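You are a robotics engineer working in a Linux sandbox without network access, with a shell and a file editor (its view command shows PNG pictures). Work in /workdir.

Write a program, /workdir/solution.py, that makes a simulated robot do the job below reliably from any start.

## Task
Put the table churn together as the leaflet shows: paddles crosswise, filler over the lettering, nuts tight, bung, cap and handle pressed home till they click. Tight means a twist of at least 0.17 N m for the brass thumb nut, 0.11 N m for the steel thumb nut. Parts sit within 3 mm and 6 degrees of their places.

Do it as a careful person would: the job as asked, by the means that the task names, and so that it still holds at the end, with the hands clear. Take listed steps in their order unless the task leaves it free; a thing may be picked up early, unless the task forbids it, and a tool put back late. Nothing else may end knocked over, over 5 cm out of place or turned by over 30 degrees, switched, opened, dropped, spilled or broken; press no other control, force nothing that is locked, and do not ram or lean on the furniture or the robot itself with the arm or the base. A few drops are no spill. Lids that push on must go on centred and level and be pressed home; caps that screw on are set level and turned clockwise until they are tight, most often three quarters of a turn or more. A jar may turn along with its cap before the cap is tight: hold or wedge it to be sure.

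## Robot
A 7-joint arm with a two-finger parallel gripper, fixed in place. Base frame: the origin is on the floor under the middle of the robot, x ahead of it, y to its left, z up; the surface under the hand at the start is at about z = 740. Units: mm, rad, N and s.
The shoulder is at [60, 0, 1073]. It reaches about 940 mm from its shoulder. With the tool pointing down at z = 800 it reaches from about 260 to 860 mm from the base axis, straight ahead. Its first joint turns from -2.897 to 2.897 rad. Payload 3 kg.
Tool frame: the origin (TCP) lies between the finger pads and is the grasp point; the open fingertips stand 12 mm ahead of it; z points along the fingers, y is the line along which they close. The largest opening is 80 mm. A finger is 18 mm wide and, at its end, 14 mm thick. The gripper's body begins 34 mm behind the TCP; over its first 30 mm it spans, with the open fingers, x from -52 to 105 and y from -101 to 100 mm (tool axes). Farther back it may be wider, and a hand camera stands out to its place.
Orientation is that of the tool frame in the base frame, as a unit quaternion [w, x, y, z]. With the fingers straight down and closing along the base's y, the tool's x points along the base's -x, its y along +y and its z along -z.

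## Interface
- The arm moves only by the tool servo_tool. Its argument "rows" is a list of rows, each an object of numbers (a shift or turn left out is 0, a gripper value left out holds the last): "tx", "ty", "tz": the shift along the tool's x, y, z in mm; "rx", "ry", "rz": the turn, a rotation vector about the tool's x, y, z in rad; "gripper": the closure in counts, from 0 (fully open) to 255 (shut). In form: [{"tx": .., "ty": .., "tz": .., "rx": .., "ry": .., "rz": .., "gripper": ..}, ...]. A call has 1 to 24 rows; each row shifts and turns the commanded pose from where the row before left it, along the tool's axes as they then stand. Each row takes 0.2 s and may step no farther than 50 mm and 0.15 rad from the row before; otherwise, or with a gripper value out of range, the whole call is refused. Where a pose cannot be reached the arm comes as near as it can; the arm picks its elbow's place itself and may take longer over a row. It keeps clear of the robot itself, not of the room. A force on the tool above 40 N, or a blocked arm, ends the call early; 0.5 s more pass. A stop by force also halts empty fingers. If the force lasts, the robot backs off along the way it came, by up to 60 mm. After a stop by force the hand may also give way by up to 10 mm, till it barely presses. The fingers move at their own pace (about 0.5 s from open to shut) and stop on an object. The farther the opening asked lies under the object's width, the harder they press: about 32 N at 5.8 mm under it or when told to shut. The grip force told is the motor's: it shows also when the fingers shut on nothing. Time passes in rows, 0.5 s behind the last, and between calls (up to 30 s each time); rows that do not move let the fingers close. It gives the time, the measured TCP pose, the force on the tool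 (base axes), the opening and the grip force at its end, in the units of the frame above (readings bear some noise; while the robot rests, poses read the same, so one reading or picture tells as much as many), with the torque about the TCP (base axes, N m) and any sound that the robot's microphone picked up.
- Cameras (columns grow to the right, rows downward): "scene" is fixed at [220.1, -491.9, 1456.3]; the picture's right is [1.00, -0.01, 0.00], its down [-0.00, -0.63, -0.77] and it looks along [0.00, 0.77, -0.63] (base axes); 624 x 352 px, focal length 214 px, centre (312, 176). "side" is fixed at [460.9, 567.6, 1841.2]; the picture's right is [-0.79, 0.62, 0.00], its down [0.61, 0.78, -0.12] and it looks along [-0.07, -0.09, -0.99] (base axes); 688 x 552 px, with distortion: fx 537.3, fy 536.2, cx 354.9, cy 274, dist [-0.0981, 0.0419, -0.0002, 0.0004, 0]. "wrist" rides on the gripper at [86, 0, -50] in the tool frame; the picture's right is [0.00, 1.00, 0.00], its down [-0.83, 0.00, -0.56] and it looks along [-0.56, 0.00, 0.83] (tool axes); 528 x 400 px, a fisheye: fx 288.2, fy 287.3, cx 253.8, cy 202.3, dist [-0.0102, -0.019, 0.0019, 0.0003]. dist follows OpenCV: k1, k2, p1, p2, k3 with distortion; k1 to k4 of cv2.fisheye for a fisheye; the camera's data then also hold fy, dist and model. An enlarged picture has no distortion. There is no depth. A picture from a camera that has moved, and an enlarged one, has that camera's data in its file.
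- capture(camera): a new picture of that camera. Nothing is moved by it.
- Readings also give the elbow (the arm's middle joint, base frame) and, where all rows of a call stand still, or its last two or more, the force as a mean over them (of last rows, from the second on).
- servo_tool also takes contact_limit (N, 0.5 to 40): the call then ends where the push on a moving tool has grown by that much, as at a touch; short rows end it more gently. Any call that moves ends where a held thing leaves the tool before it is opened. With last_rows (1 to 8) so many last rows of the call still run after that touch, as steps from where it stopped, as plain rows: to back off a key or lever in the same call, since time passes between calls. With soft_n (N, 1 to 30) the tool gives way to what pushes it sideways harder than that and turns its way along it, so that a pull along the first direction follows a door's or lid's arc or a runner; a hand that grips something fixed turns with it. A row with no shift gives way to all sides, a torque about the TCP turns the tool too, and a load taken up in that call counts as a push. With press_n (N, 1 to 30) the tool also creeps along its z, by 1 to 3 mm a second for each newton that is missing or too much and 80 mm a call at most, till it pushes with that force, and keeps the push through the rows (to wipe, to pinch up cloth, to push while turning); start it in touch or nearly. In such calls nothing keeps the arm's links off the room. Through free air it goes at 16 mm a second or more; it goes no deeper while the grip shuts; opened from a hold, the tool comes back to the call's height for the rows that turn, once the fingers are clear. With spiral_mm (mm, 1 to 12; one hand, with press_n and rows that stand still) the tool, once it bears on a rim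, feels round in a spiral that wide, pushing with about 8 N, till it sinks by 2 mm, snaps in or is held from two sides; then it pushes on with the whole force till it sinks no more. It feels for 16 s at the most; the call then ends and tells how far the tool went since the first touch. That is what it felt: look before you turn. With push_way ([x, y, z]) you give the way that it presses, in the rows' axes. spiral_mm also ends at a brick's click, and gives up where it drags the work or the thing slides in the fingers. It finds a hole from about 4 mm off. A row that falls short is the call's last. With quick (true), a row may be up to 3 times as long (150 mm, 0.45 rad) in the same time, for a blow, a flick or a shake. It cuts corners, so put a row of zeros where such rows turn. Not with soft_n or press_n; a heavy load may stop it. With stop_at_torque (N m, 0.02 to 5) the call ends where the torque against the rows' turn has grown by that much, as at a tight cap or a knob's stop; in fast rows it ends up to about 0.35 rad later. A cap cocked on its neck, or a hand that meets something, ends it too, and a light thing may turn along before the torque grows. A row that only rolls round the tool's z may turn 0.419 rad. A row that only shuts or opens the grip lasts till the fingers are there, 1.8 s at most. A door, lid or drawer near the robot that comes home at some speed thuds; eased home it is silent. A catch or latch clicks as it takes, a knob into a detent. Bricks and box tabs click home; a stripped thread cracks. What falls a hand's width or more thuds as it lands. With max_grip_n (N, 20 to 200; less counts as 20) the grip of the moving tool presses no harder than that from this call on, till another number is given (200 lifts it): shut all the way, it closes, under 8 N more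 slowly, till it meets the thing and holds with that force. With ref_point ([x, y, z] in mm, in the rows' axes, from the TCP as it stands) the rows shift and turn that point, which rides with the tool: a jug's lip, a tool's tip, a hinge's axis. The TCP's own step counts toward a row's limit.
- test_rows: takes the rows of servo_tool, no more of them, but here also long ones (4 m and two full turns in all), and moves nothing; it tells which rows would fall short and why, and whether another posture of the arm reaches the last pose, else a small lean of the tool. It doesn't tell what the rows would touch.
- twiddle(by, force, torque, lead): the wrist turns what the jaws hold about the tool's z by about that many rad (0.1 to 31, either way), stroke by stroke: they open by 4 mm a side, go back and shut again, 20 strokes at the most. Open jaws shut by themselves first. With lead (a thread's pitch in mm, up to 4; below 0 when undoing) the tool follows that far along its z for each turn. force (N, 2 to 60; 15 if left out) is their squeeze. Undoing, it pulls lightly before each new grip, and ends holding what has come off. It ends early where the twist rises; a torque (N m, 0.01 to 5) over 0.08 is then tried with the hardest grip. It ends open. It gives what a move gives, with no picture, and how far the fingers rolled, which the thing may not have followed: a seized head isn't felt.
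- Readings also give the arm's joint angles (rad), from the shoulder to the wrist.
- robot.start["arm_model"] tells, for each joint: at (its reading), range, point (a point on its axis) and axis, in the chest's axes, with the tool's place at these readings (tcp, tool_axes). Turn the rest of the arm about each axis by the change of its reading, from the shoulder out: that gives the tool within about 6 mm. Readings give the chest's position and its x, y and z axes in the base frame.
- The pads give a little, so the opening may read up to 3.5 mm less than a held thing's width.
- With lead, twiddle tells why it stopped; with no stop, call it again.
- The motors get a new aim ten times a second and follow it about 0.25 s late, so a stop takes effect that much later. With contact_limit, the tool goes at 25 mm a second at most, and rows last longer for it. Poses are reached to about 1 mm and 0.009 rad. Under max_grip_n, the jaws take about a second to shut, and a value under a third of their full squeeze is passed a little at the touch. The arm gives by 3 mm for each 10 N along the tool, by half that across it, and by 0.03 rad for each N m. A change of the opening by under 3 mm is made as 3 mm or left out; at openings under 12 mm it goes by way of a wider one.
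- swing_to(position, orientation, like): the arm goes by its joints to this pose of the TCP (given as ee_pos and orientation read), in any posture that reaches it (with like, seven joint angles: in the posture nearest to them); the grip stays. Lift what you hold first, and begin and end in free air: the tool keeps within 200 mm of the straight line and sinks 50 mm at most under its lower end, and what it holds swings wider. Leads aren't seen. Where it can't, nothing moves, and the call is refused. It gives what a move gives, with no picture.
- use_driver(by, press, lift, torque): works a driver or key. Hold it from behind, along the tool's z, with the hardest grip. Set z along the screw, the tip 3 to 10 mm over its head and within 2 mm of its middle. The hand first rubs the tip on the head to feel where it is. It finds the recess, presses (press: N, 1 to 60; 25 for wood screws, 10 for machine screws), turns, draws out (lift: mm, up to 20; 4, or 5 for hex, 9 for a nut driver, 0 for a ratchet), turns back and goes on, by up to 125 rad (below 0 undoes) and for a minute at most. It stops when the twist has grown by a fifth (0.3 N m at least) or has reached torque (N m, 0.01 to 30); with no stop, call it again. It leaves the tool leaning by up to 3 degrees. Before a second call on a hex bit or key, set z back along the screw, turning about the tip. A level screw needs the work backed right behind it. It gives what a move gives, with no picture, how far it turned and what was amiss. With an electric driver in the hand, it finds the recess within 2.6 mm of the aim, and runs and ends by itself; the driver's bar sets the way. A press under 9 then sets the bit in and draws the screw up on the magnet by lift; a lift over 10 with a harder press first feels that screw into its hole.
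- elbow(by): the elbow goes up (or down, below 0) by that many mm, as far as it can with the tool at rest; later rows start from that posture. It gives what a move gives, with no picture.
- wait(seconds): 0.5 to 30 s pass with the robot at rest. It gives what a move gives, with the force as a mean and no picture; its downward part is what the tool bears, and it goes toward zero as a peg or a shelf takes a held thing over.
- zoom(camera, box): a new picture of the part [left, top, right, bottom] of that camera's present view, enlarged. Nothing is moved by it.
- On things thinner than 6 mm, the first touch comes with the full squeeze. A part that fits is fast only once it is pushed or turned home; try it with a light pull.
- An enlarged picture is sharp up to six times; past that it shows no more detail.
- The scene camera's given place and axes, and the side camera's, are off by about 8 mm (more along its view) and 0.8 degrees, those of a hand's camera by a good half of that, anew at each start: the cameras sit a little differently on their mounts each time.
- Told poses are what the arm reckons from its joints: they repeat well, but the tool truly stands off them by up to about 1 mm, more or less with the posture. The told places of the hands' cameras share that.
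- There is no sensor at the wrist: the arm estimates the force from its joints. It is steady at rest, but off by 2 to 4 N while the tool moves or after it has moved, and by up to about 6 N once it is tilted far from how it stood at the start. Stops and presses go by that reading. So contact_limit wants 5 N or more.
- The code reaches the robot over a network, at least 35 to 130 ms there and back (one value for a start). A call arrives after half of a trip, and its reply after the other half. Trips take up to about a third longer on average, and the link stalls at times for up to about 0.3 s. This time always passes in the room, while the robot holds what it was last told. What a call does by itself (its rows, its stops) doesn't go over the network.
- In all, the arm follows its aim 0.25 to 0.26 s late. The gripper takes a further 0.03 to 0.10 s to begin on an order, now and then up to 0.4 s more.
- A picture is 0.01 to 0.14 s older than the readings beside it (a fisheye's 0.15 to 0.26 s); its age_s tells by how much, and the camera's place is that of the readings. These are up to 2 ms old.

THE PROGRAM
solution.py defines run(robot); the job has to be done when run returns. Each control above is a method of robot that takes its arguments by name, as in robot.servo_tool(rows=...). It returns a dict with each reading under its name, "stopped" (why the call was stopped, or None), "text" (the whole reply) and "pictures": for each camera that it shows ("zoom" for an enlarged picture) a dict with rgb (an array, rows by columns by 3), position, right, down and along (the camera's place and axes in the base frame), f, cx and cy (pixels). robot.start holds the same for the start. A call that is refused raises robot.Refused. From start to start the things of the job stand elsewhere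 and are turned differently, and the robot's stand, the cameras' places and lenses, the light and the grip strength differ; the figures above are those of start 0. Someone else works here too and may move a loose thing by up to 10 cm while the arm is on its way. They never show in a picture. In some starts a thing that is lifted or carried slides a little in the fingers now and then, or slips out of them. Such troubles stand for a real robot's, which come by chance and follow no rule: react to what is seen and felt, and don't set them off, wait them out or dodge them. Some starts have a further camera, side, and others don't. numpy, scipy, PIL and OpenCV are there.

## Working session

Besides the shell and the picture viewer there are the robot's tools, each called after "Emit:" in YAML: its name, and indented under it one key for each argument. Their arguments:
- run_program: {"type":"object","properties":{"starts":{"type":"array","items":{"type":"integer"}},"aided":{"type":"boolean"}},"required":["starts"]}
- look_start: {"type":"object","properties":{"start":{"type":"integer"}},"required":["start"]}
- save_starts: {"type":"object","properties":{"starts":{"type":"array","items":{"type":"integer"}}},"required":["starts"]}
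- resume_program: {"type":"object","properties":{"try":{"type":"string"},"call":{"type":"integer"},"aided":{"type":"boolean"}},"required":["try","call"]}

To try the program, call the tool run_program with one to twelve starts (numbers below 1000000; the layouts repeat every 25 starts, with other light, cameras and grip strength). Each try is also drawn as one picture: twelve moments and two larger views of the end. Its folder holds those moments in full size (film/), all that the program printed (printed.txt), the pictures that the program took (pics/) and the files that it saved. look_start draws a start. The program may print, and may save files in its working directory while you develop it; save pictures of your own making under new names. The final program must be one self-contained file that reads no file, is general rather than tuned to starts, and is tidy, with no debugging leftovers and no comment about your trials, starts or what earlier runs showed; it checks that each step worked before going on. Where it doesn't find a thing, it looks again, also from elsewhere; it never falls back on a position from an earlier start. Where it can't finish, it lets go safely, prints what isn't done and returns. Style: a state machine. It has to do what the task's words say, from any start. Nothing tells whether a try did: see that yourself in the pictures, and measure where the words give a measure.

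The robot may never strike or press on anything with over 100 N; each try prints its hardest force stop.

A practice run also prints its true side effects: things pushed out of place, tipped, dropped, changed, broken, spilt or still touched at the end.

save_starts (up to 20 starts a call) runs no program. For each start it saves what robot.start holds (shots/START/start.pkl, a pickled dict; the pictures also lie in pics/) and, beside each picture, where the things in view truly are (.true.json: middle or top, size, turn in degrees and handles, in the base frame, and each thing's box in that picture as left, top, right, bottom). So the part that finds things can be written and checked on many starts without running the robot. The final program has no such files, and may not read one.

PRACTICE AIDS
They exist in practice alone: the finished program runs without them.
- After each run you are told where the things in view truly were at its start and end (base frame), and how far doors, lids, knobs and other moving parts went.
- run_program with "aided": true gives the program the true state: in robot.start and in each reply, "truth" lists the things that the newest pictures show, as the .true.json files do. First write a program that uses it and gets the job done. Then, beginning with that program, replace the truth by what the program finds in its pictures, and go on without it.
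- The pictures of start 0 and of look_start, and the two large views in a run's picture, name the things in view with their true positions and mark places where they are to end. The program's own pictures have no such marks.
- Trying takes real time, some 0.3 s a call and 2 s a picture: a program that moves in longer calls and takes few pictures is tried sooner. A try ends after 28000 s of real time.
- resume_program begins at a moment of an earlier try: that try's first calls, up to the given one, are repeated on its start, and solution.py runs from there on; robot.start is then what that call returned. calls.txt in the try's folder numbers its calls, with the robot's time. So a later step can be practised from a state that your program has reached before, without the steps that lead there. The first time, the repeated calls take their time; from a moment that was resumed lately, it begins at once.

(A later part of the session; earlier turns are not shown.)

```bash
cd /workdir; cat src/p0_base.py src/p1_shapes.py
```

```text
"""Puts the table churn together in the leaflet's order, with the wrist camera as the only eye.

Every part has an edge model that is fitted to enlarged pictures: on the table, in the hand and
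on the churn.  A state machine takes each part through find, pick, mount, secure and check.
Units are mm, rad, N and s.  A pose is a 4 x 4 matrix; a part's z axis points up when it is mounted.
"""
import copy
from contextlib import suppress
from dataclasses import dataclass, field
from enum import Enum, auto
from functools import lru_cache
from itertools import islice, product

import cv2
import numpy as np
from scipy.ndimage import gaussian_filter1d
from scipy.optimize import linear_sum_assignment
from scipy.spatial import cKDTree
from scipy.spatial.transform import Rotation

TABLE = 740.0
X, Y, Z = np.eye(3)
QUARTER = np.pi / 2


class Trouble(Exception):
    """A step didn't go as planned."""


# ---------------------------------------------------------------- poses

def rotation(vector):
    return cv2.Rodrigues(np.asarray(vector, float))[0]


def rotation_vector(axes):
    return cv2.Rodrigues(np.ascontiguousarray(axes))[0].ravel()


def squared_up(axes):
    """The nearest true rotation."""
    u, _, vt = np.linalg.svd(np.asarray(axes, float))
    return u @ vt


def pose(place=(0, 0, 0), axes=np.eye(3)):
    result = np.eye(4)
    result[:3, :3], result[:3, 3] = axes, place
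    return result


def turn(axis, angle):
    return pose(axes=rotation(axis * angle))


def standing(place, yaw):
    return pose(place, rotation(Z * yaw))


def inverse(frame):
    return pose(-frame[:3, 3] @ frame[:3, :3], frame[:3, :3].T)


def apply(frame, points):
    return np.asarray(points, float) @ frame[:3, :3].T + frame[:3, 3]


def shifted(frame, shift):
    return pose(frame[:3, 3] + shift, frame[:3, :3])


def spun(frame, angle):
    """The frame turned about the vertical through its origin."""
    return pose(frame[:3, 3], rotation(Z * angle) @ frame[:3, :3])


def yaw_of(frame):
    return np.arctan2(frame[1, 0] - frame[0, 1], frame[0, 0] + frame[1, 1])


def tilt_of(frame):
    return np.arccos(np.clip(frame[2, 2], -1, 1))


def wrapped(angle, period=2 * np.pi):
    return (angle + period / 2) % period - period / 2


def unit(vector):
    return vector / (np.linalg.norm(vector, axis=-1, keepdims=True) + 1e-12)


def heading(angle):
    return np.array([np.cos(angle), np.sin(angle), 0.0])


def around(count, span=2 * np.pi):
    return np.arange(count) * span / count


def spaced(low, high, pitch):
    return np.linspace(low, high, int(np.ceil(abs(high - low) / pitch)) + 1)


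# ---------------------------------------------------------------- shapes

@dataclass
class Block:
    """A box along the shape's axes, with the bores that go through it."""
    x: tuple
    y: tuple
    z: tuple
    bores: tuple = ()

    def crossing(self, start, way, grow):
        low, high = np.array([self.x, self.y, self.z], float).T
        a, b = (low - grow - start) / way, (high + grow - start) / way
        return np.minimum(a, b).max(1), np.maximum(a, b).min(1)

    def points(self):
        sides = [spaced(*side, 5) for side in (self.x, self.y, self.z)]
        return np.stack(np.meshgrid(*sides), -1).reshape(-1, 3)


@dataclass
class Round:
    """An upright cylinder, with the bores that go through it."""
    radius: float
    z: tuple
    x: float = 0.0
    y: float = 0.0
    bores: tuple = ()

    def crossing(self, start, way, grow):
        offset, flat = start[:, :2] - (self.x, self.y), way[:, :2]
        speed = (flat ** 2).sum(1)
        middle = -(offset * flat).sum(1) / speed
        half = np.sqrt(np.maximum(middle ** 2 - ((offset ** 2).sum(1) - (self.radius + grow) ** 2) / speed, 0))
        a, b = (self.z[0] - grow - start[:, 2]) / way[:, 2], (self.z[1] + grow - start[:, 2]) / way[:, 2]
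        return np.maximum(middle - half, np.minimum(a, b)), np.minimum(middle + half, np.maximum(a, b))

    def points(self):
        inner = max([b.radius for b in self.bores if isinstance(b, Round) and b.x == b.y == 0], default=0)
        return np.array([(self.x + r * np.cos(a), self.y + r * np.sin(a), z)
                         for r in spaced(inner, self.radius, 8) for a in around(int(1.6 * r) + 6)
                         for z in spaced(*self.z, 8)])


class Shape:
    """A thing's creases and curved skins, which show as edges, and the solids that fill it."""

    def __init__(self, pitch, *solids):
        self.pitch, self.solids, self.skins = pitch, solids, []
        self.creases, self.tangents = np.zeros((0, 3)), np.zeros((0, 3))
        self.cloud = np.vstack([solid.points() for solid in solids])
        self.low, self.high = self.cloud.min(0), self.cloud.max(0)
        self.middle = (self.low + self.high) / 2
        body = solids[0].points()
        radius = (body[:, 0].max() + max(body[:, 0].max() / 2, np.hypot(*body[:, :2].T).min())) / 2
        self.patch = np.array([radius * heading(a) + (body[:, 2].max() - 1) * Z for a in around(24)])

    def _add(self, points, tangents):
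        self.creases = np.vstack([self.creases, points])
        self.tangents = np.vstack([self.tangents, np.broadcast_to(tangents, points.shape)])

    def ring(self, radius, z, x=0.0, y=0.0, plane=(X, Y)):
        angles = around(max(16, int(2 * np.pi * radius / self.pitch)))[:, None]
        cos, sin = np.cos(angles), np.sin(angles)
        self._add((x, y, z) + radius * (cos * plane[0] + sin * plane[1]), cos * plane[1] - sin * plane[0])

    def line(self, *corners):
        for a, b in zip(np.array(corners[:-1], float), np.array(corners[1:], float)):
            count = max(2, round(np.linalg.norm(b - a) / self.pitch))
            self._add(a + (np.arange(count)[:, None] + 1) / (count + 1) * (b - a), unit(b - a))

    def square(self, half, z):
        self.line(*[(a * half, b * half, z) for a, b in ((1, 1), (-1, 1), (-1, -1), (1, -1), (1, 1))])

    def skin(self, *profile, x=0.0, y=0.0):
        """A smooth surface of revolution through the (radius, z) points, which run upward."""
        rows = []
        for a, b in zip(np.array(profile[:-1], float), np.array(profile[1:], float)):
            count, way = max(1, round(np.linalg.norm(b - a) / self.pitch)), unit(b - a)
            rows += [(*(a + (i + 1) / count * (b - a)), way[1], -way[0]) for i in range(count)]
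        radius, z, outward, upward = np.array(rows).T[:, :, None, None]
        ways = np.array([heading(a) for a in around(int(np.clip(2 * np.pi * radius.max() / self.pitch, 48, 96)))])
        self.skins.append(((x, y, 0) + radius * ways + z * Z, outward * ways + upward * Z))

    def edges(self, eye):
        """Points and tangents of the creases and of the skins' outlines as seen from the eye."""
        points, tangents = [self.creases], [self.tangents]
        for places, normals in self.skins:
            facing = (unit(eye - places) * normals).sum(2)
            flank, crest = np.zeros((2, *facing.shape), bool)
            for step in (1, -1):
                beside = np.roll(facing, step, 1)
                flank |= (facing * beside < 0) & (abs(facing) <= abs(beside))
            crest[:-1] = facing[:-1] * facing[1:] < 0
            points += [places[flank], places[crest]]
            tangents += [unit(np.cross(normals[flank], eye - places[flank])), unit(np.cross(normals[crest], Z))]
        return np.vstack(points), np.vstack(tangents)

    def hides(self, points, eye, grow):
        """Which of the points this shape, grown by so much, hides from the eye."""
        way = unit(eye - points) + 1e-9
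        far = np.linalg.norm(eye - points, axis=1)
        hidden = np.zeros(len(points), bool)
        for solid in self.solids:
            enter, leave = solid.crossing(points, way, grow)
            enter, leave = np.maximum(enter, 0), np.minimum(leave, far)
            length = leave - enter
            for bore in solid.bores:
                a, b = bore.crossing(points, way, -grow)
                length -= np.maximum(np.minimum(b, leave) - np.maximum(a, enter), 0)
            hidden |= length > 0.01
        return hidden


THROUGH = (-50, 200)
SQUARE_BORE = Block((-5.4, 5.4), (-5.4, 5.4), THROUGH)
STUD_X, STUD_TOP, RIM, BEARING_TOP = 78.0, 128.0, 98.2, 25.8
SPINDLE_LENGTH, FLANGE = 152.0, (18.5, 21.5)
BAR_TOP, LUG_TOP, DISC_TOP, FILLER_Y, POST_Y, POST_BOSS, POST_TOP = 21.7, 11.6, 7.6, -37.2, 46.0, 22.0, 53.0
WHEEL_HUB, CRANK_X, CRANK_BOSS, CRANK_TOP = 19.7, 27.6, 24.0, 40.0


def crock_shape():
    lugs = [Block(x, (-8.8, 8.8), (72, 98.4)) for x in ((-87.6, -62), (62, 87.6))]
    studs = [Round(2.95, (98, STUD_TOP - 0.7), x) for x in (-STUD_X, STUD_X)]
    shape = Shape(4, Round(62.5, (0, RIM), bores=(Round(56, THROUGH),)), Round(12.75, (0, BEARING_TOP)), *lugs, *studs)
    shape.ring(56, RIM)
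    shape.skin((63, 88), (63, 96.4), (62.5, 97.7), (61.2, RIM), (58, RIM))
    shape.skin((63, 4), (63, 66))
    shape.pitch = 2
    shape.ring(12.75, BEARING_TOP)
    for side in (-1, 1):
        shape.line((side * 63, -8.6, 98.3), (side * 87.4, -8.6, 98.3), (side * 87.4, 8.6, 98.3), (side * 63, 8.6, 98.3))
        shape.skin((2.95, 101), (2.95, STUD_TOP - 2), x=side * STUD_X)
        for y in (-8.6, 8.6):
            shape.line((side * 87.4, y, 75), (side * 87.4, y, 97))
    return shape


def spindle_shape():
    shape = Shape(3, Round(4, (0, FLANGE[0])), Round(9.5, FLANGE), Block((-5, 5), (-5, 5), (21, 136)),
                  Block((-3, 3), (-3, 3), (135.5, 140)), Round(3, (139.5, 150.8)), Round(1.8, (150, SPINDLE_LENGTH)))
    corners = ((1, 1), (-1, 1), (-1, -1), (1, -1))
    for a, b in corners:
        shape.line((5 * a, 5 * b, 22), (5 * a, 5 * b, 136))
    shape.pitch = 1.2
    for a, b in corners:
        shape.line((5 * a, 5 * b, 136), (3 * a, 3 * b, 140))
    shape.square(3, 140)
    shape.ring(9.5, FLANGE[1])
    shape.ring(1.8, SPINDLE_LENGTH)
    shape.skin((3, 141), (3, 150.5))
    return shape


def paddle_shape():
    blades = [Block(x, (-3.95, 3.95), (0, 24)) for x in ((-50, -10), (10, 50))]
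    shape = Shape(2, Round(12, (0, 24), bores=(SQUARE_BORE,)), *blades)
    shape.ring(12, 24)
    shape.ring(12, 0)
    for side in (-1, 1):
        for z in (0, 24):
            shape.line((side * 12, -3.95, z), (side * 50, -3.95, z), (side * 50, 3.95, z), (side * 12, 3.95, z))
        for y in (-3.95, 3.95):
            shape.line((side * 50, y, 0), (side * 50, y, 24))
    shape.pitch = 1
    shape.square(5.4, 24)
    shape.square(5.4, 0)
    return shape


def collar_shape():
    shape = Shape(1.2, Round(12.9, (0, 14), bores=(Round(7.5, THROUGH),)))
    shape.skin((12.9, 1), (12.9, 13))
    for z, inward in ((0, 1), (14, -1)):
        shape.ring(12.8, z + 0.3 * inward)
        shape.ring(7.5, z + inward)
    return shape


def lid_shape():
    middle = Round(7.7, THROUGH)
    shape = Shape(4, Round(61.8, (0, DISC_TOP), bores=(middle, Round(11.3, THROUGH, y=FILLER_Y))),
                  Block((-66, 66), (-13, 13), (7, BAR_TOP), (middle,)),
                  Block((-90, -62), (-13, 13), (0, LUG_TOP)), Block((62, 90), (-13, 13), (0, LUG_TOP)),
                  Round(9, (7, POST_BOSS), y=POST_Y), Round(4, (21, 41), y=POST_Y), Round(2.9, (40, POST_TOP), y=POST_Y))
    shape.ring(61.8, DISC_TOP)
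    shape.line(*[(66 * a, 13 * b, BAR_TOP) for a, b in ((1, 1), (-1, 1), (-1, -1), (1, -1), (1, 1))])
    for side in (-1, 1):
        shape.line((-59, 13 * side, DISC_TOP), (59, 13 * side, DISC_TOP))
        shape.line(*[(side * x, y, LUG_TOP) for x, y in ((66, -13), (90, -13), (90, 13), (66, 13))])
    shape.pitch = 1.6
    for side in (-1, 1):
        shape.ring(3.7, LUG_TOP, x=side * STUD_X)
    shape.ring(7.7, BAR_TOP)
    shape.ring(11.3, DISC_TOP, y=FILLER_Y)
    shape.ring(9, POST_BOSS, y=POST_Y)
    shape.ring(9, DISC_TOP, y=POST_Y)
    shape.skin((4, 24), (4, 40), y=POST_Y)
    shape.skin((2.9, 43), (2.9, 52), y=POST_Y)
    return shape


def nut_shape(radius, height):
    bore = (Round(3.28, THROUGH),)
    shape = Shape(1.0, Round(radius, (3, height), bores=bore), Round(6, (0, 3.5), bores=bore))
    shape.ring(radius, height)
    shape.ring(radius, 3)
    shape.skin((radius, 3.5), (radius, height - 0.5))
    shape.pitch = 0.6
    shape.ring(3.28, height)
    shape.ring(3.28, 0)
    shape.ring(6, 0)
    return shape


def bung_shape():
    shape = Shape(1.3, Round(13.9, (7.9, 23.4)), Round(9.42, (0, 8.4)))
    shape.ring(14.4, 7.9)
    shape.ring(9.42, 0)
    shape.skin((14.5, 8.4), (14.5, 22.45), (14.03, 23.53), (12.95, 24), (11.95, 24.01))
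    return shape


def pinion_shape():
    shape = Shape(1.0, Round(10.5, (0, 20), bores=(SQUARE_BORE,)), Round(11.5, (0, 7.9), bores=(SQUARE_BORE,)))
    shape.ring(10.5, 20)
    shape.square(5.4, 20)
    shape.square(5.4, 0)
    shape.skin((10.5, 9), (10.5, 19.5))
    for angle in around(12) + np.pi / 12:
        tooth = [(11.5, -1.5, 8), (14.4, -0.95, 8), (14.4, 0.95, 8), (11.5, 1.5, 8)]
        shape.line(*apply(turn(Z, angle), tooth))
    return shape


def cap_shape():
    shape = Shape(1.0, Round(9, (0, 13.6)), Round(4, (13, 16.5)))
    shape.ring(9, 0)
    shape.ring(9, 13.6)
    shape.skin((9, 0.5), (9, 13.1))
    return shape


def wheel_shape():
    spokes = Block((-26, 26), (-3.5, 3.5), (0, 5)), Block((-3.5, 3.5), (-26, 26), (0, 5))
    shape = Shape(1.8, Round(33, (0, 6.5), bores=(Round(25, THROUGH),)), Round(10, (0, WHEEL_HUB)), *spokes,
                  Block((9, 24), (-3.5, 3.5), (0, 13)), Round(6, (0, CRANK_BOSS), CRANK_X),
                  Round(3, (23, CRANK_TOP - 0.8), CRANK_X))
    shape.ring(25, 6.5)
    for angle in around(4)[1:]:
        for y in (-3.5, 3.5):
            shape.line(*apply(turn(Z, angle), [(10, y, 5), (24.5, y, 5)]))
    shape.pitch = 1.0
    shape.ring(9.7, WHEEL_HUB)
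    shape.ring(4.3, WHEEL_HUB)
    shape.ring(5.8, CRANK_BOSS, CRANK_X)
    shape.skin((6, 8), (6, CRANK_BOSS - 1), x=CRANK_X)
    shape.skin((3, CRANK_BOSS + 1), (3, CRANK_TOP - 1.5), x=CRANK_X)
    return shape


def handle_shape():
    shape = Shape(1.2, Round(8, (0, 22)), Round(9.2, (22, 39.5)), Round(10.45, (26.5, 36)), Round(6, (39, 41.5)))
    shape.skin((8, 1), (8, 18), (10.5, 26.5), (10.5, 36), (10.2, 37.6), (9.2, 39.3), (7.4, 40.8), (4.5, 41.7))
    shape.ring(7.8, 0.3)
    shape.ring(8, 18)
    return shape


def holder_shape():
    shape = Shape(3, Block((-30, 30), (-30, 30), (0, 18), (Round(4.5, THROUGH),)))
    shape.square(30, 18)
    shape.square(30, 0)
    return shape


def stud_shape():
    shape = Shape(0.8, Round(2.95, (-16, -0.7)))
    shape.skin((2.95, -14), (2.95, -1.5))
    return shape


@lru_cache(maxsize=None)
def hand_shape(opening):
    """The gripper and its camera in the tool frame, with the edges of the finger pads."""
    blocks = [Block((-22, 22), (-104, 104), (-48, -34)), Block((-33, 33), (-104, 104), (-100, -48))]
    for side in (-1, 1):
        for half, (near, far), z in ((9, (0, 14.5), (-5, 12)), (10, (7, 19), (-15, -5)), (10.5, (12, 27), (-34, -15))):
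            blocks.append(Block((-half, half), tuple(sorted(side * (opening / 2 + y) for y in (near, far))), z))
    shape = Shape(1.0, *blocks)
    for side in (-1, 1):
        face, back = side * opening / 2, side * (opening / 2 + 9.5)
        shape.line((9, back, -4), (9, back, 8))
        shape.line((9, face + side, 9.8), (9, back, 9.8))
        shape.line((-9, face + side * 1.5, -4.8), (-9, back - side * 2, -4.8))
    return shape
```

Emit:
run_program:
  starts: [2,7,8,9,10,15]
  aided: true

```text
start 2: the program ran to its end; ended at 1464 s after 628 calls; force stops 1, the hardest at 40 N; side effects: none; picture: runs/028_start2/film.png
truly, at the start (base frame, mm): churn crock middle [542.0, 436.0, 804.0], turned 44.0 degrees; churn spindle middle [472.0, 614.0, 821.0], turned -51.0 degrees; churn paddle middle [218.0, 624.0, 752.0], turned -112.0 degrees; churn paddle middle [385.0, 745.0, 752.0], turned 111.0 degrees; paddle collar middle [405.0, 305.0, 747.0], turned 98.0 degrees; churn lid middle [852.0, 279.0, 767.0], turned -76.0 degrees; churn pinion middle [402.0, 646.0, 750.0], turned -21.0 degrees; crank wheel middle [672.0, 193.0, 760.0], turned 172.0 degrees; brass thumb nut middle [353.0, 535.0, 747.0], turned -157.0 degrees; brass thumb nut middle [369.0, 458.0, 747.0], turned -82.0 degrees; spindle cap middle [616.0, 532.0, 748.0], turned -99.0 degrees; steel thumb nut middle [530.0, 212.0, 746.0], turned 0.0 degrees; crank handle middle [636.0, 322.0, 750.0], turned -19.0 degrees; filler bung middle [285.0, 506.0, 752.0], turned -68.0 degrees
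truly, at the end (base frame, mm): churn crock middle [540.0, 438.0, 804.0], turned 42.0 degrees; churn spindle middle [540.0, 438.0, 824.0], turned -138.0 degrees; churn paddle middle [540.0, 438.0, 782.0], turned -138.0 degrees; churn paddle middle [540.0, 439.0, 820.0], turned 132.0 degrees; paddle collar middle [540.0, 438.0, 801.0], turned 94.0 degrees; churn lid middle [540.0, 439.0, 867.0], turned 42.0 degrees; churn pinion middle [402.0, 646.0, 750.0], turned -21.0 degrees; crank wheel middle [672.0, 193.0, 760.0], turned 172.0 degrees; brass thumb nut middle [482.0, 386.0, 859.0], turned 107.0 degrees; brass thumb nut middle [598.0, 490.0, 859.0], turned -133.0 degrees; spindle cap middle [616.0, 532.0, 748.0], turned -99.0 degrees; steel thumb nut middle [530.0, 212.0, 746.0], turned 0.0 degrees; crank handle middle [636.0, 322.0, 750.0], turned -19.0 degrees; filler bung middle [386.0, 503.0, 752.0], turned -24.0 degrees
#470 bung: the arm fell short of its goal
#493 bung: the arm fell short of its goal
#520 bung: the arm fell short of its goal
#544 bung: the arm fell short of its goal
#568 bung: the arm fell short of its goal
#608 bung: the churn is not where it was seen
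#625 bung: the churn is not found
#628 Not done: bung, pinion, cap, wheel, steel nut, handle. wall=1743 rss=355

start 7: the program ran to its end; ended at 1504 s after 632 calls; force stops 0; side effects: none; picture: runs/028_start7/film.png
truly, at the start (base frame, mm): churn crock middle [515.0, 460.0, 804.0], turned 116.0 degrees; churn spindle middle [364.0, 614.0, 821.0], turned -28.0 degrees; churn paddle middle [252.0, 554.0, 752.0], turned 20.0 degrees; churn paddle middle [24.0, 610.0, 752.0], turned 22.0 degrees; paddle collar middle [363.0, 289.0, 747.0], turned -135.0 degrees; churn lid middle [648.0, 232.0, 767.0], turned -130.0 degrees; churn pinion middle [305.0, 413.0, 750.0], turned -156.0 degrees; crank wheel middle [733.0, 31.0, 760.0], turned 32.0 degrees; brass thumb nut middle [331.0, 363.0, 747.0], turned -62.0 degrees; brass thumb nut middle [392.0, 225.0, 747.0], turned 151.0 degrees; spindle cap middle [360.0, 747.0, 748.0], turned 147.0 degrees; steel thumb nut middle [676.0, 409.0, 746.0], turned 53.0 degrees; crank handle middle [432.0, 191.0, 750.0], turned 46.0 degrees; filler bung middle [403.0, 390.0, 752.0], turned -167.0 degrees
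truly, at the end (base frame, mm): churn crock middle [510.0, 462.0, 804.0], turned 118.0 degrees; churn spindle middle [510.0, 462.0, 824.0], turned -62.0 degrees; churn paddle middle [510.0, 462.0, 782.0], turned 118.0 degrees; churn paddle middle [511.0, 462.0, 820.0], turned -152.0 degrees; paddle collar middle [510.0, 462.0, 801.0], turned -122.0 degrees; churn lid middle [510.0, 462.0, 867.0], turned 118.0 degrees; churn pinion middle [305.0, 413.0, 750.0], turned -156.0 degrees; crank wheel middle [733.0, 31.0, 760.0], turned 32.0 degrees; brass thumb nut middle [547.0, 392.0, 859.0], turned -68.0 degrees; brass thumb nut middle [474.0, 531.0, 859.0], turned -154.0 degrees; spindle cap middle [360.0, 747.0, 748.0], turned 147.0 degrees; steel thumb nut middle [676.0, 409.0, 746.0], turned 53.0 degrees; crank handle middle [432.0, 191.0, 750.0], turned 46.0 degrees; filler bung middle [543.0, 479.0, 852.0], turned 178.0 degrees; table churn leaflet middle [662.0, 636.0, 873.0], turned -41.0 degrees; spindle holder middle [367.0, 616.0, 749.0], turned -43.0 degrees
#477 bung: the arm fell short of its goal
#500 bung: the arm fell short of its goal
#524 bung: the arm fell short of its goal
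#549 bung: the arm fell short of its goal
#607 bung: the churn is not found
#621 bung: the churn is not found
#629 bung: the churn is not found
#632 Not done: bung, pinion, cap, wheel, steel nut, handle. wall=1840 rss=352

start 8: the program ran to its end; ended at 762 s after 381 calls; force stops 0; side effects: none; picture: runs/028_start8/film.png
truly, at the start (base frame, mm): churn crock middle [551.0, 570.0, 804.0], turned 57.0 degrees; churn spindle middle [442.0, 691.0, 821.0], turned -9.0 degrees; churn paddle middle [381.0, 623.0, 752.0], turned -47.0 degrees; churn paddle middle [364.0, 790.0, 752.0], turned -117.0 degrees; paddle collar middle [643.0, 376.0, 747.0], turned -68.0 degrees; churn lid middle [792.0, 327.0, 767.0], turned 118.0 degrees; churn pinion middle [304.0, 622.0, 750.0], turned 70.0 degrees; crank wheel middle [819.0, 87.0, 760.0], turned -23.0 degrees; brass thumb nut middle [533.0, 344.0, 747.0], turned 162.0 degrees; brass thumb nut middle [408.0, 483.0, 747.0], turned 75.0 degrees; spindle cap middle [206.0, 637.0, 748.0], turned -146.0 degrees; steel thumb nut middle [643.0, 312.0, 746.0], turned 170.0 degrees; crank handle middle [659.0, 202.0, 750.0], turned -170.0 degrees; filler bung middle [466.0, 358.0, 752.0], turned -130.0 degrees
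truly, at the end (base frame, mm): churn crock middle [522.0, 534.0, 804.0], turned 57.0 degrees; churn spindle middle [442.0, 691.0, 821.0], turned -9.0 degrees; churn paddle middle [381.0, 623.0, 752.0], turned -47.0 degrees; churn paddle middle [364.0, 790.0, 752.0], turned -117.0 degrees; paddle collar middle [643.0, 376.0, 747.0], turned -68.0 degrees; churn lid middle [792.0, 327.0, 767.0], turned 118.0 degrees; churn pinion middle [304.0, 622.0, 750.0], turned 70.0 degrees; crank wheel middle [819.0, 87.0, 760.0], turned -23.0 degrees; brass thumb nut middle [533.0, 344.0, 747.0], turned 162.0 degrees; brass thumb nut middle [408.0, 483.0, 747.0], turned 75.0 degrees; spindle cap middle [206.0, 637.0, 748.0], turned -146.0 degrees; steel thumb nut middle [643.0, 312.0, 746.0], turned 170.0 degrees; crank handle middle [659.0, 202.0, 750.0], turned -170.0 degrees; filler bung middle [466.0, 358.0, 752.0], turned -130.0 degrees; spindle holder middle [443.0, 695.0, 749.0], turned -24.0 degrees; table churn leaflet middle [806.0, 657.0, 873.0], turned -50.0 degrees
#135 spindle: there is no way to take the part and mount it
#177 spindle: the part is not where it was seen
#218 spindle: there is no way to take the part and mount it
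#260 spindle: there is no way to take the part and mount it
#300 spindle: there is no way to take the part and mount it
#338 spindle: there is no way to take the part and mount it
#378 spindle: there is no way to take the part and mount it
#381 Not done: spindle, first paddle, collar, second paddle, lid, first brass nut, second brass nut, bung, pinion,  wall=675 rss=347

start 9: the program ran to its end; ended at 1648 s after 703 calls; force stops 0; side effects: none; picture: runs/028_start9/film.png
truly, at the start (base frame, mm): churn crock middle [543.0, 291.0, 804.0], turned -144.0 degrees; churn spindle middle [549.0, 556.0, 821.0], turned -7.0 degrees; churn paddle middle [191.0, 542.0, 752.0], turned -138.0 degrees; churn paddle middle [309.0, 491.0, 752.0], turned 98.0 degrees; paddle collar middle [621.0, 513.0, 747.0], turned 58.0 degrees; churn lid middle [847.0, 296.0, 767.0], turned 71.0 degrees; churn pinion middle [439.0, 667.0, 750.0], turned -77.0 degrees; crank wheel middle [711.0, 158.0, 760.0], turned -109.0 degrees; brass thumb nut middle [369.0, 547.0, 747.0], turned -2.0 degrees; brass thumb nut middle [703.0, 372.0, 747.0], turned 155.0 degrees; spindle cap middle [405.0, 569.0, 748.0], turned -47.0 degrees; steel thumb nut middle [450.0, 196.0, 746.0], turned -47.0 degrees; crank handle middle [724.0, 15.0, 750.0], turned 114.0 degrees; filler bung middle [672.0, 49.0, 752.0], turned 84.0 degrees
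truly, at the end (base frame, mm): churn crock middle [544.0, 292.0, 804.0], turned -144.0 degrees; churn spindle middle [543.0, 292.0, 824.0], turned -54.0 degrees; churn paddle middle [543.0, 292.0, 820.0], turned -55.0 degrees; churn paddle middle [543.0, 292.0, 782.0], turned 35.0 degrees; paddle collar middle [543.0, 292.0, 801.0], turned 47.0 degrees; churn lid middle [544.0, 292.0, 867.0], turned -144.0 degrees; churn pinion middle [439.0, 667.0, 750.0], turned -77.0 degrees; crank wheel middle [711.0, 158.0, 760.0], turned -109.0 degrees; brass thumb nut middle [480.0, 246.0, 859.0], turned -59.0 degrees; brass thumb nut middle [607.0, 337.0, 859.0], turned 100.0 degrees; spindle cap middle [405.0, 569.0, 748.0], turned -47.0 degrees; steel thumb nut middle [450.0, 196.0, 746.0], turned -47.0 degrees; crank handle middle [724.0, 15.0, 750.0], turned 114.0 degrees; filler bung middle [522.0, 322.0, 852.0], turned -178.0 degrees
#596 bung: the arm fell short of its goal
#619 bung: the arm fell short of its goal
#647 bung: the arm fell short of its goal
#671 bung: the arm fell short of its goal
#682 bung: the churn is not found
#691 bung: the churn is not found
#700 bung: the churn is not found
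#703 Not done: bung, pinion, cap, wheel, steel nut, handle. wall=1857 rss=345

start 10: the program ran to its end; ended at 1470 s after 623 calls; force stops 1, the hardest at 40 N; side effects: none; picture: runs/028_start10/film.png
truly, at the start (base frame, mm): churn crock middle [570.0, 362.0, 804.0], turned -77.0 degrees; churn spindle middle [529.0, 568.0, 821.0], turned -24.0 degrees; churn paddle middle [328.0, 613.0, 752.0], turned 53.0 degrees; churn paddle middle [274.0, 466.0, 752.0], turned 36.0 degrees; paddle collar middle [452.0, 239.0, 747.0], turned -170.0 degrees; churn lid middle [723.0, 193.0, 767.0], turned 146.0 degrees; churn pinion middle [333.0, 538.0, 750.0], turned 49.0 degrees; crank wheel middle [762.0, 6.0, 760.0], turned 16.0 degrees; brass thumb nut middle [496.0, 214.0, 747.0], turned 160.0 degrees; brass thumb nut middle [843.0, 280.0, 747.0], turned -14.0 degrees; spindle cap middle [375.0, 427.0, 748.0], turned -152.0 degrees; steel thumb nut middle [708.0, 471.0, 746.0], turned -143.0 degrees; crank handle middle [616.0, 72.0, 750.0], turned 153.0 degrees; filler bung middle [388.0, 292.0, 752.0], turned 62.0 degrees
truly, at the end (base frame, mm): churn crock middle [569.0, 364.0, 804.0], turned -78.0 degrees; churn spindle middle [569.0, 364.0, 824.0], turned 11.0 degrees; churn paddle middle [569.0, 363.0, 820.0], turned 13.0 degrees; churn paddle middle [568.0, 364.0, 782.0], turned 102.0 degrees; paddle collar middle [569.0, 364.0, 801.0], turned -171.0 degrees; churn lid middle [568.0, 363.0, 867.0], turned -78.0 degrees; churn pinion middle [333.0, 538.0, 750.0], turned 49.0 degrees; crank wheel middle [762.0, 6.0, 760.0], turned 16.0 degrees; brass thumb nut middle [584.0, 287.0, 859.0], turned -143.0 degrees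; brass thumb nut middle [553.0, 440.0, 859.0], turned -12.0 degrees; spindle cap middle [375.0, 427.0, 748.0], turned -152.0 degrees; steel thumb nut middle [708.0, 471.0, 746.0], turned -143.0 degrees; crank handle middle [616.0, 72.0, 750.0], turned 153.0 degrees; filler bung middle [532.0, 356.0, 852.0], turned 17.0 degrees; spindle holder middle [532.0, 571.0, 749.0], turned -39.0 degrees; table churn leaflet middle [797.0, 597.0, 873.0], turned -42.0 degrees
#493 bung: the arm fell short of its goal
#516 bung: the arm fell short of its goal
#540 bung: the arm fell short of its goal
#564 bung: the arm fell short of its goal
#598 bung: the churn is not found
#608 bung: the churn is not found
#620 bung: the churn is not found
#623 Not done: bung, pinion, cap, wheel, steel nut, handle. wall=1820 rss=340

start 15: the program ran to its end; ended at 1650 s after 727 calls; force stops 0; side effects: none; picture: runs/028_start15/film.png
truly, at the start (base frame, mm): churn crock middle [502.0, 399.0, 804.0], turned -78.0 degrees; churn spindle middle [426.0, 584.0, 821.0], turned -34.0 degrees; churn paddle middle [397.0, 751.0, 752.0], turned -87.0 degrees; churn paddle middle [204.0, 606.0, 752.0], turned -50.0 degrees; paddle collar middle [495.0, 221.0, 747.0], turned 62.0 degrees; churn lid middle [915.0, 106.0, 767.0], turned 74.0 degrees; churn pinion middle [319.0, 363.0, 750.0], turned 127.0 degrees; crank wheel middle [648.0, 255.0, 760.0], turned -138.0 degrees; brass thumb nut middle [403.0, 506.0, 747.0], turned 148.0 degrees; brass thumb nut middle [639.0, 81.0, 747.0], turned -49.0 degrees; spindle cap middle [157.0, 543.0, 748.0], turned -107.0 degrees; steel thumb nut middle [813.0, 238.0, 746.0], turned -15.0 degrees; crank handle middle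 [661.0, 164.0, 750.0], turned -24.0 degrees; filler bung middle [675.0, 457.0, 752.0], turned -150.0 degrees
truly, at the end (base frame, mm): churn crock middle [499.0, 400.0, 804.0], turned -78.0 degrees; churn spindle middle [499.0, 400.0, 824.0], turned 12.0 degrees; churn paddle middle [499.0, 400.0, 820.0], turned -166.0 degrees; churn paddle middle [499.0, 400.0, 782.0], turned -77.0 degrees; paddle collar middle [499.0, 400.0, 801.0], turned 75.0 degrees; churn lid middle [499.0, 400.0, 867.0], turned -78.0 degrees; churn pinion middle [319.0, 363.0, 750.0], turned 127.0 degrees; crank wheel middle [648.0, 255.0, 760.0], turned -138.0 degrees; brass thumb nut middle [483.0, 476.0, 859.0], turned -121.0 degrees; brass thumb nut middle [515.0, 323.0, 859.0], turned 22.0 degrees; spindle cap middle [157.0, 543.0, 748.0], turned -107.0 degrees; steel thumb nut middle [813.0, 238.0, 746.0], turned -15.0 degrees; crank handle middle [661.0, 164.0, 750.0], turned -24.0 degrees; filler bung middle [463.0, 392.0, 852.0], turned 162.0 degrees; spindle holder middle [429.0, 586.0, 749.0], turned -49.0 degrees; table churn leaflet middle [711.0, 678.0, 873.0], turned -48.0 degrees
#541 bung: the arm fell short of its goal
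#564 bung: the arm fell short of its goal
#588 bung: the arm fell short of its goal
#622 bung: the arm fell short of its goal
#653 bung: the arm fell short of its goal
#709 bung: the churn is not found
#724 bung: the churn is not found
#727 Not done: bung, pinion, cap, wheel, steel nut, handle. wall=1903 rss=342
```

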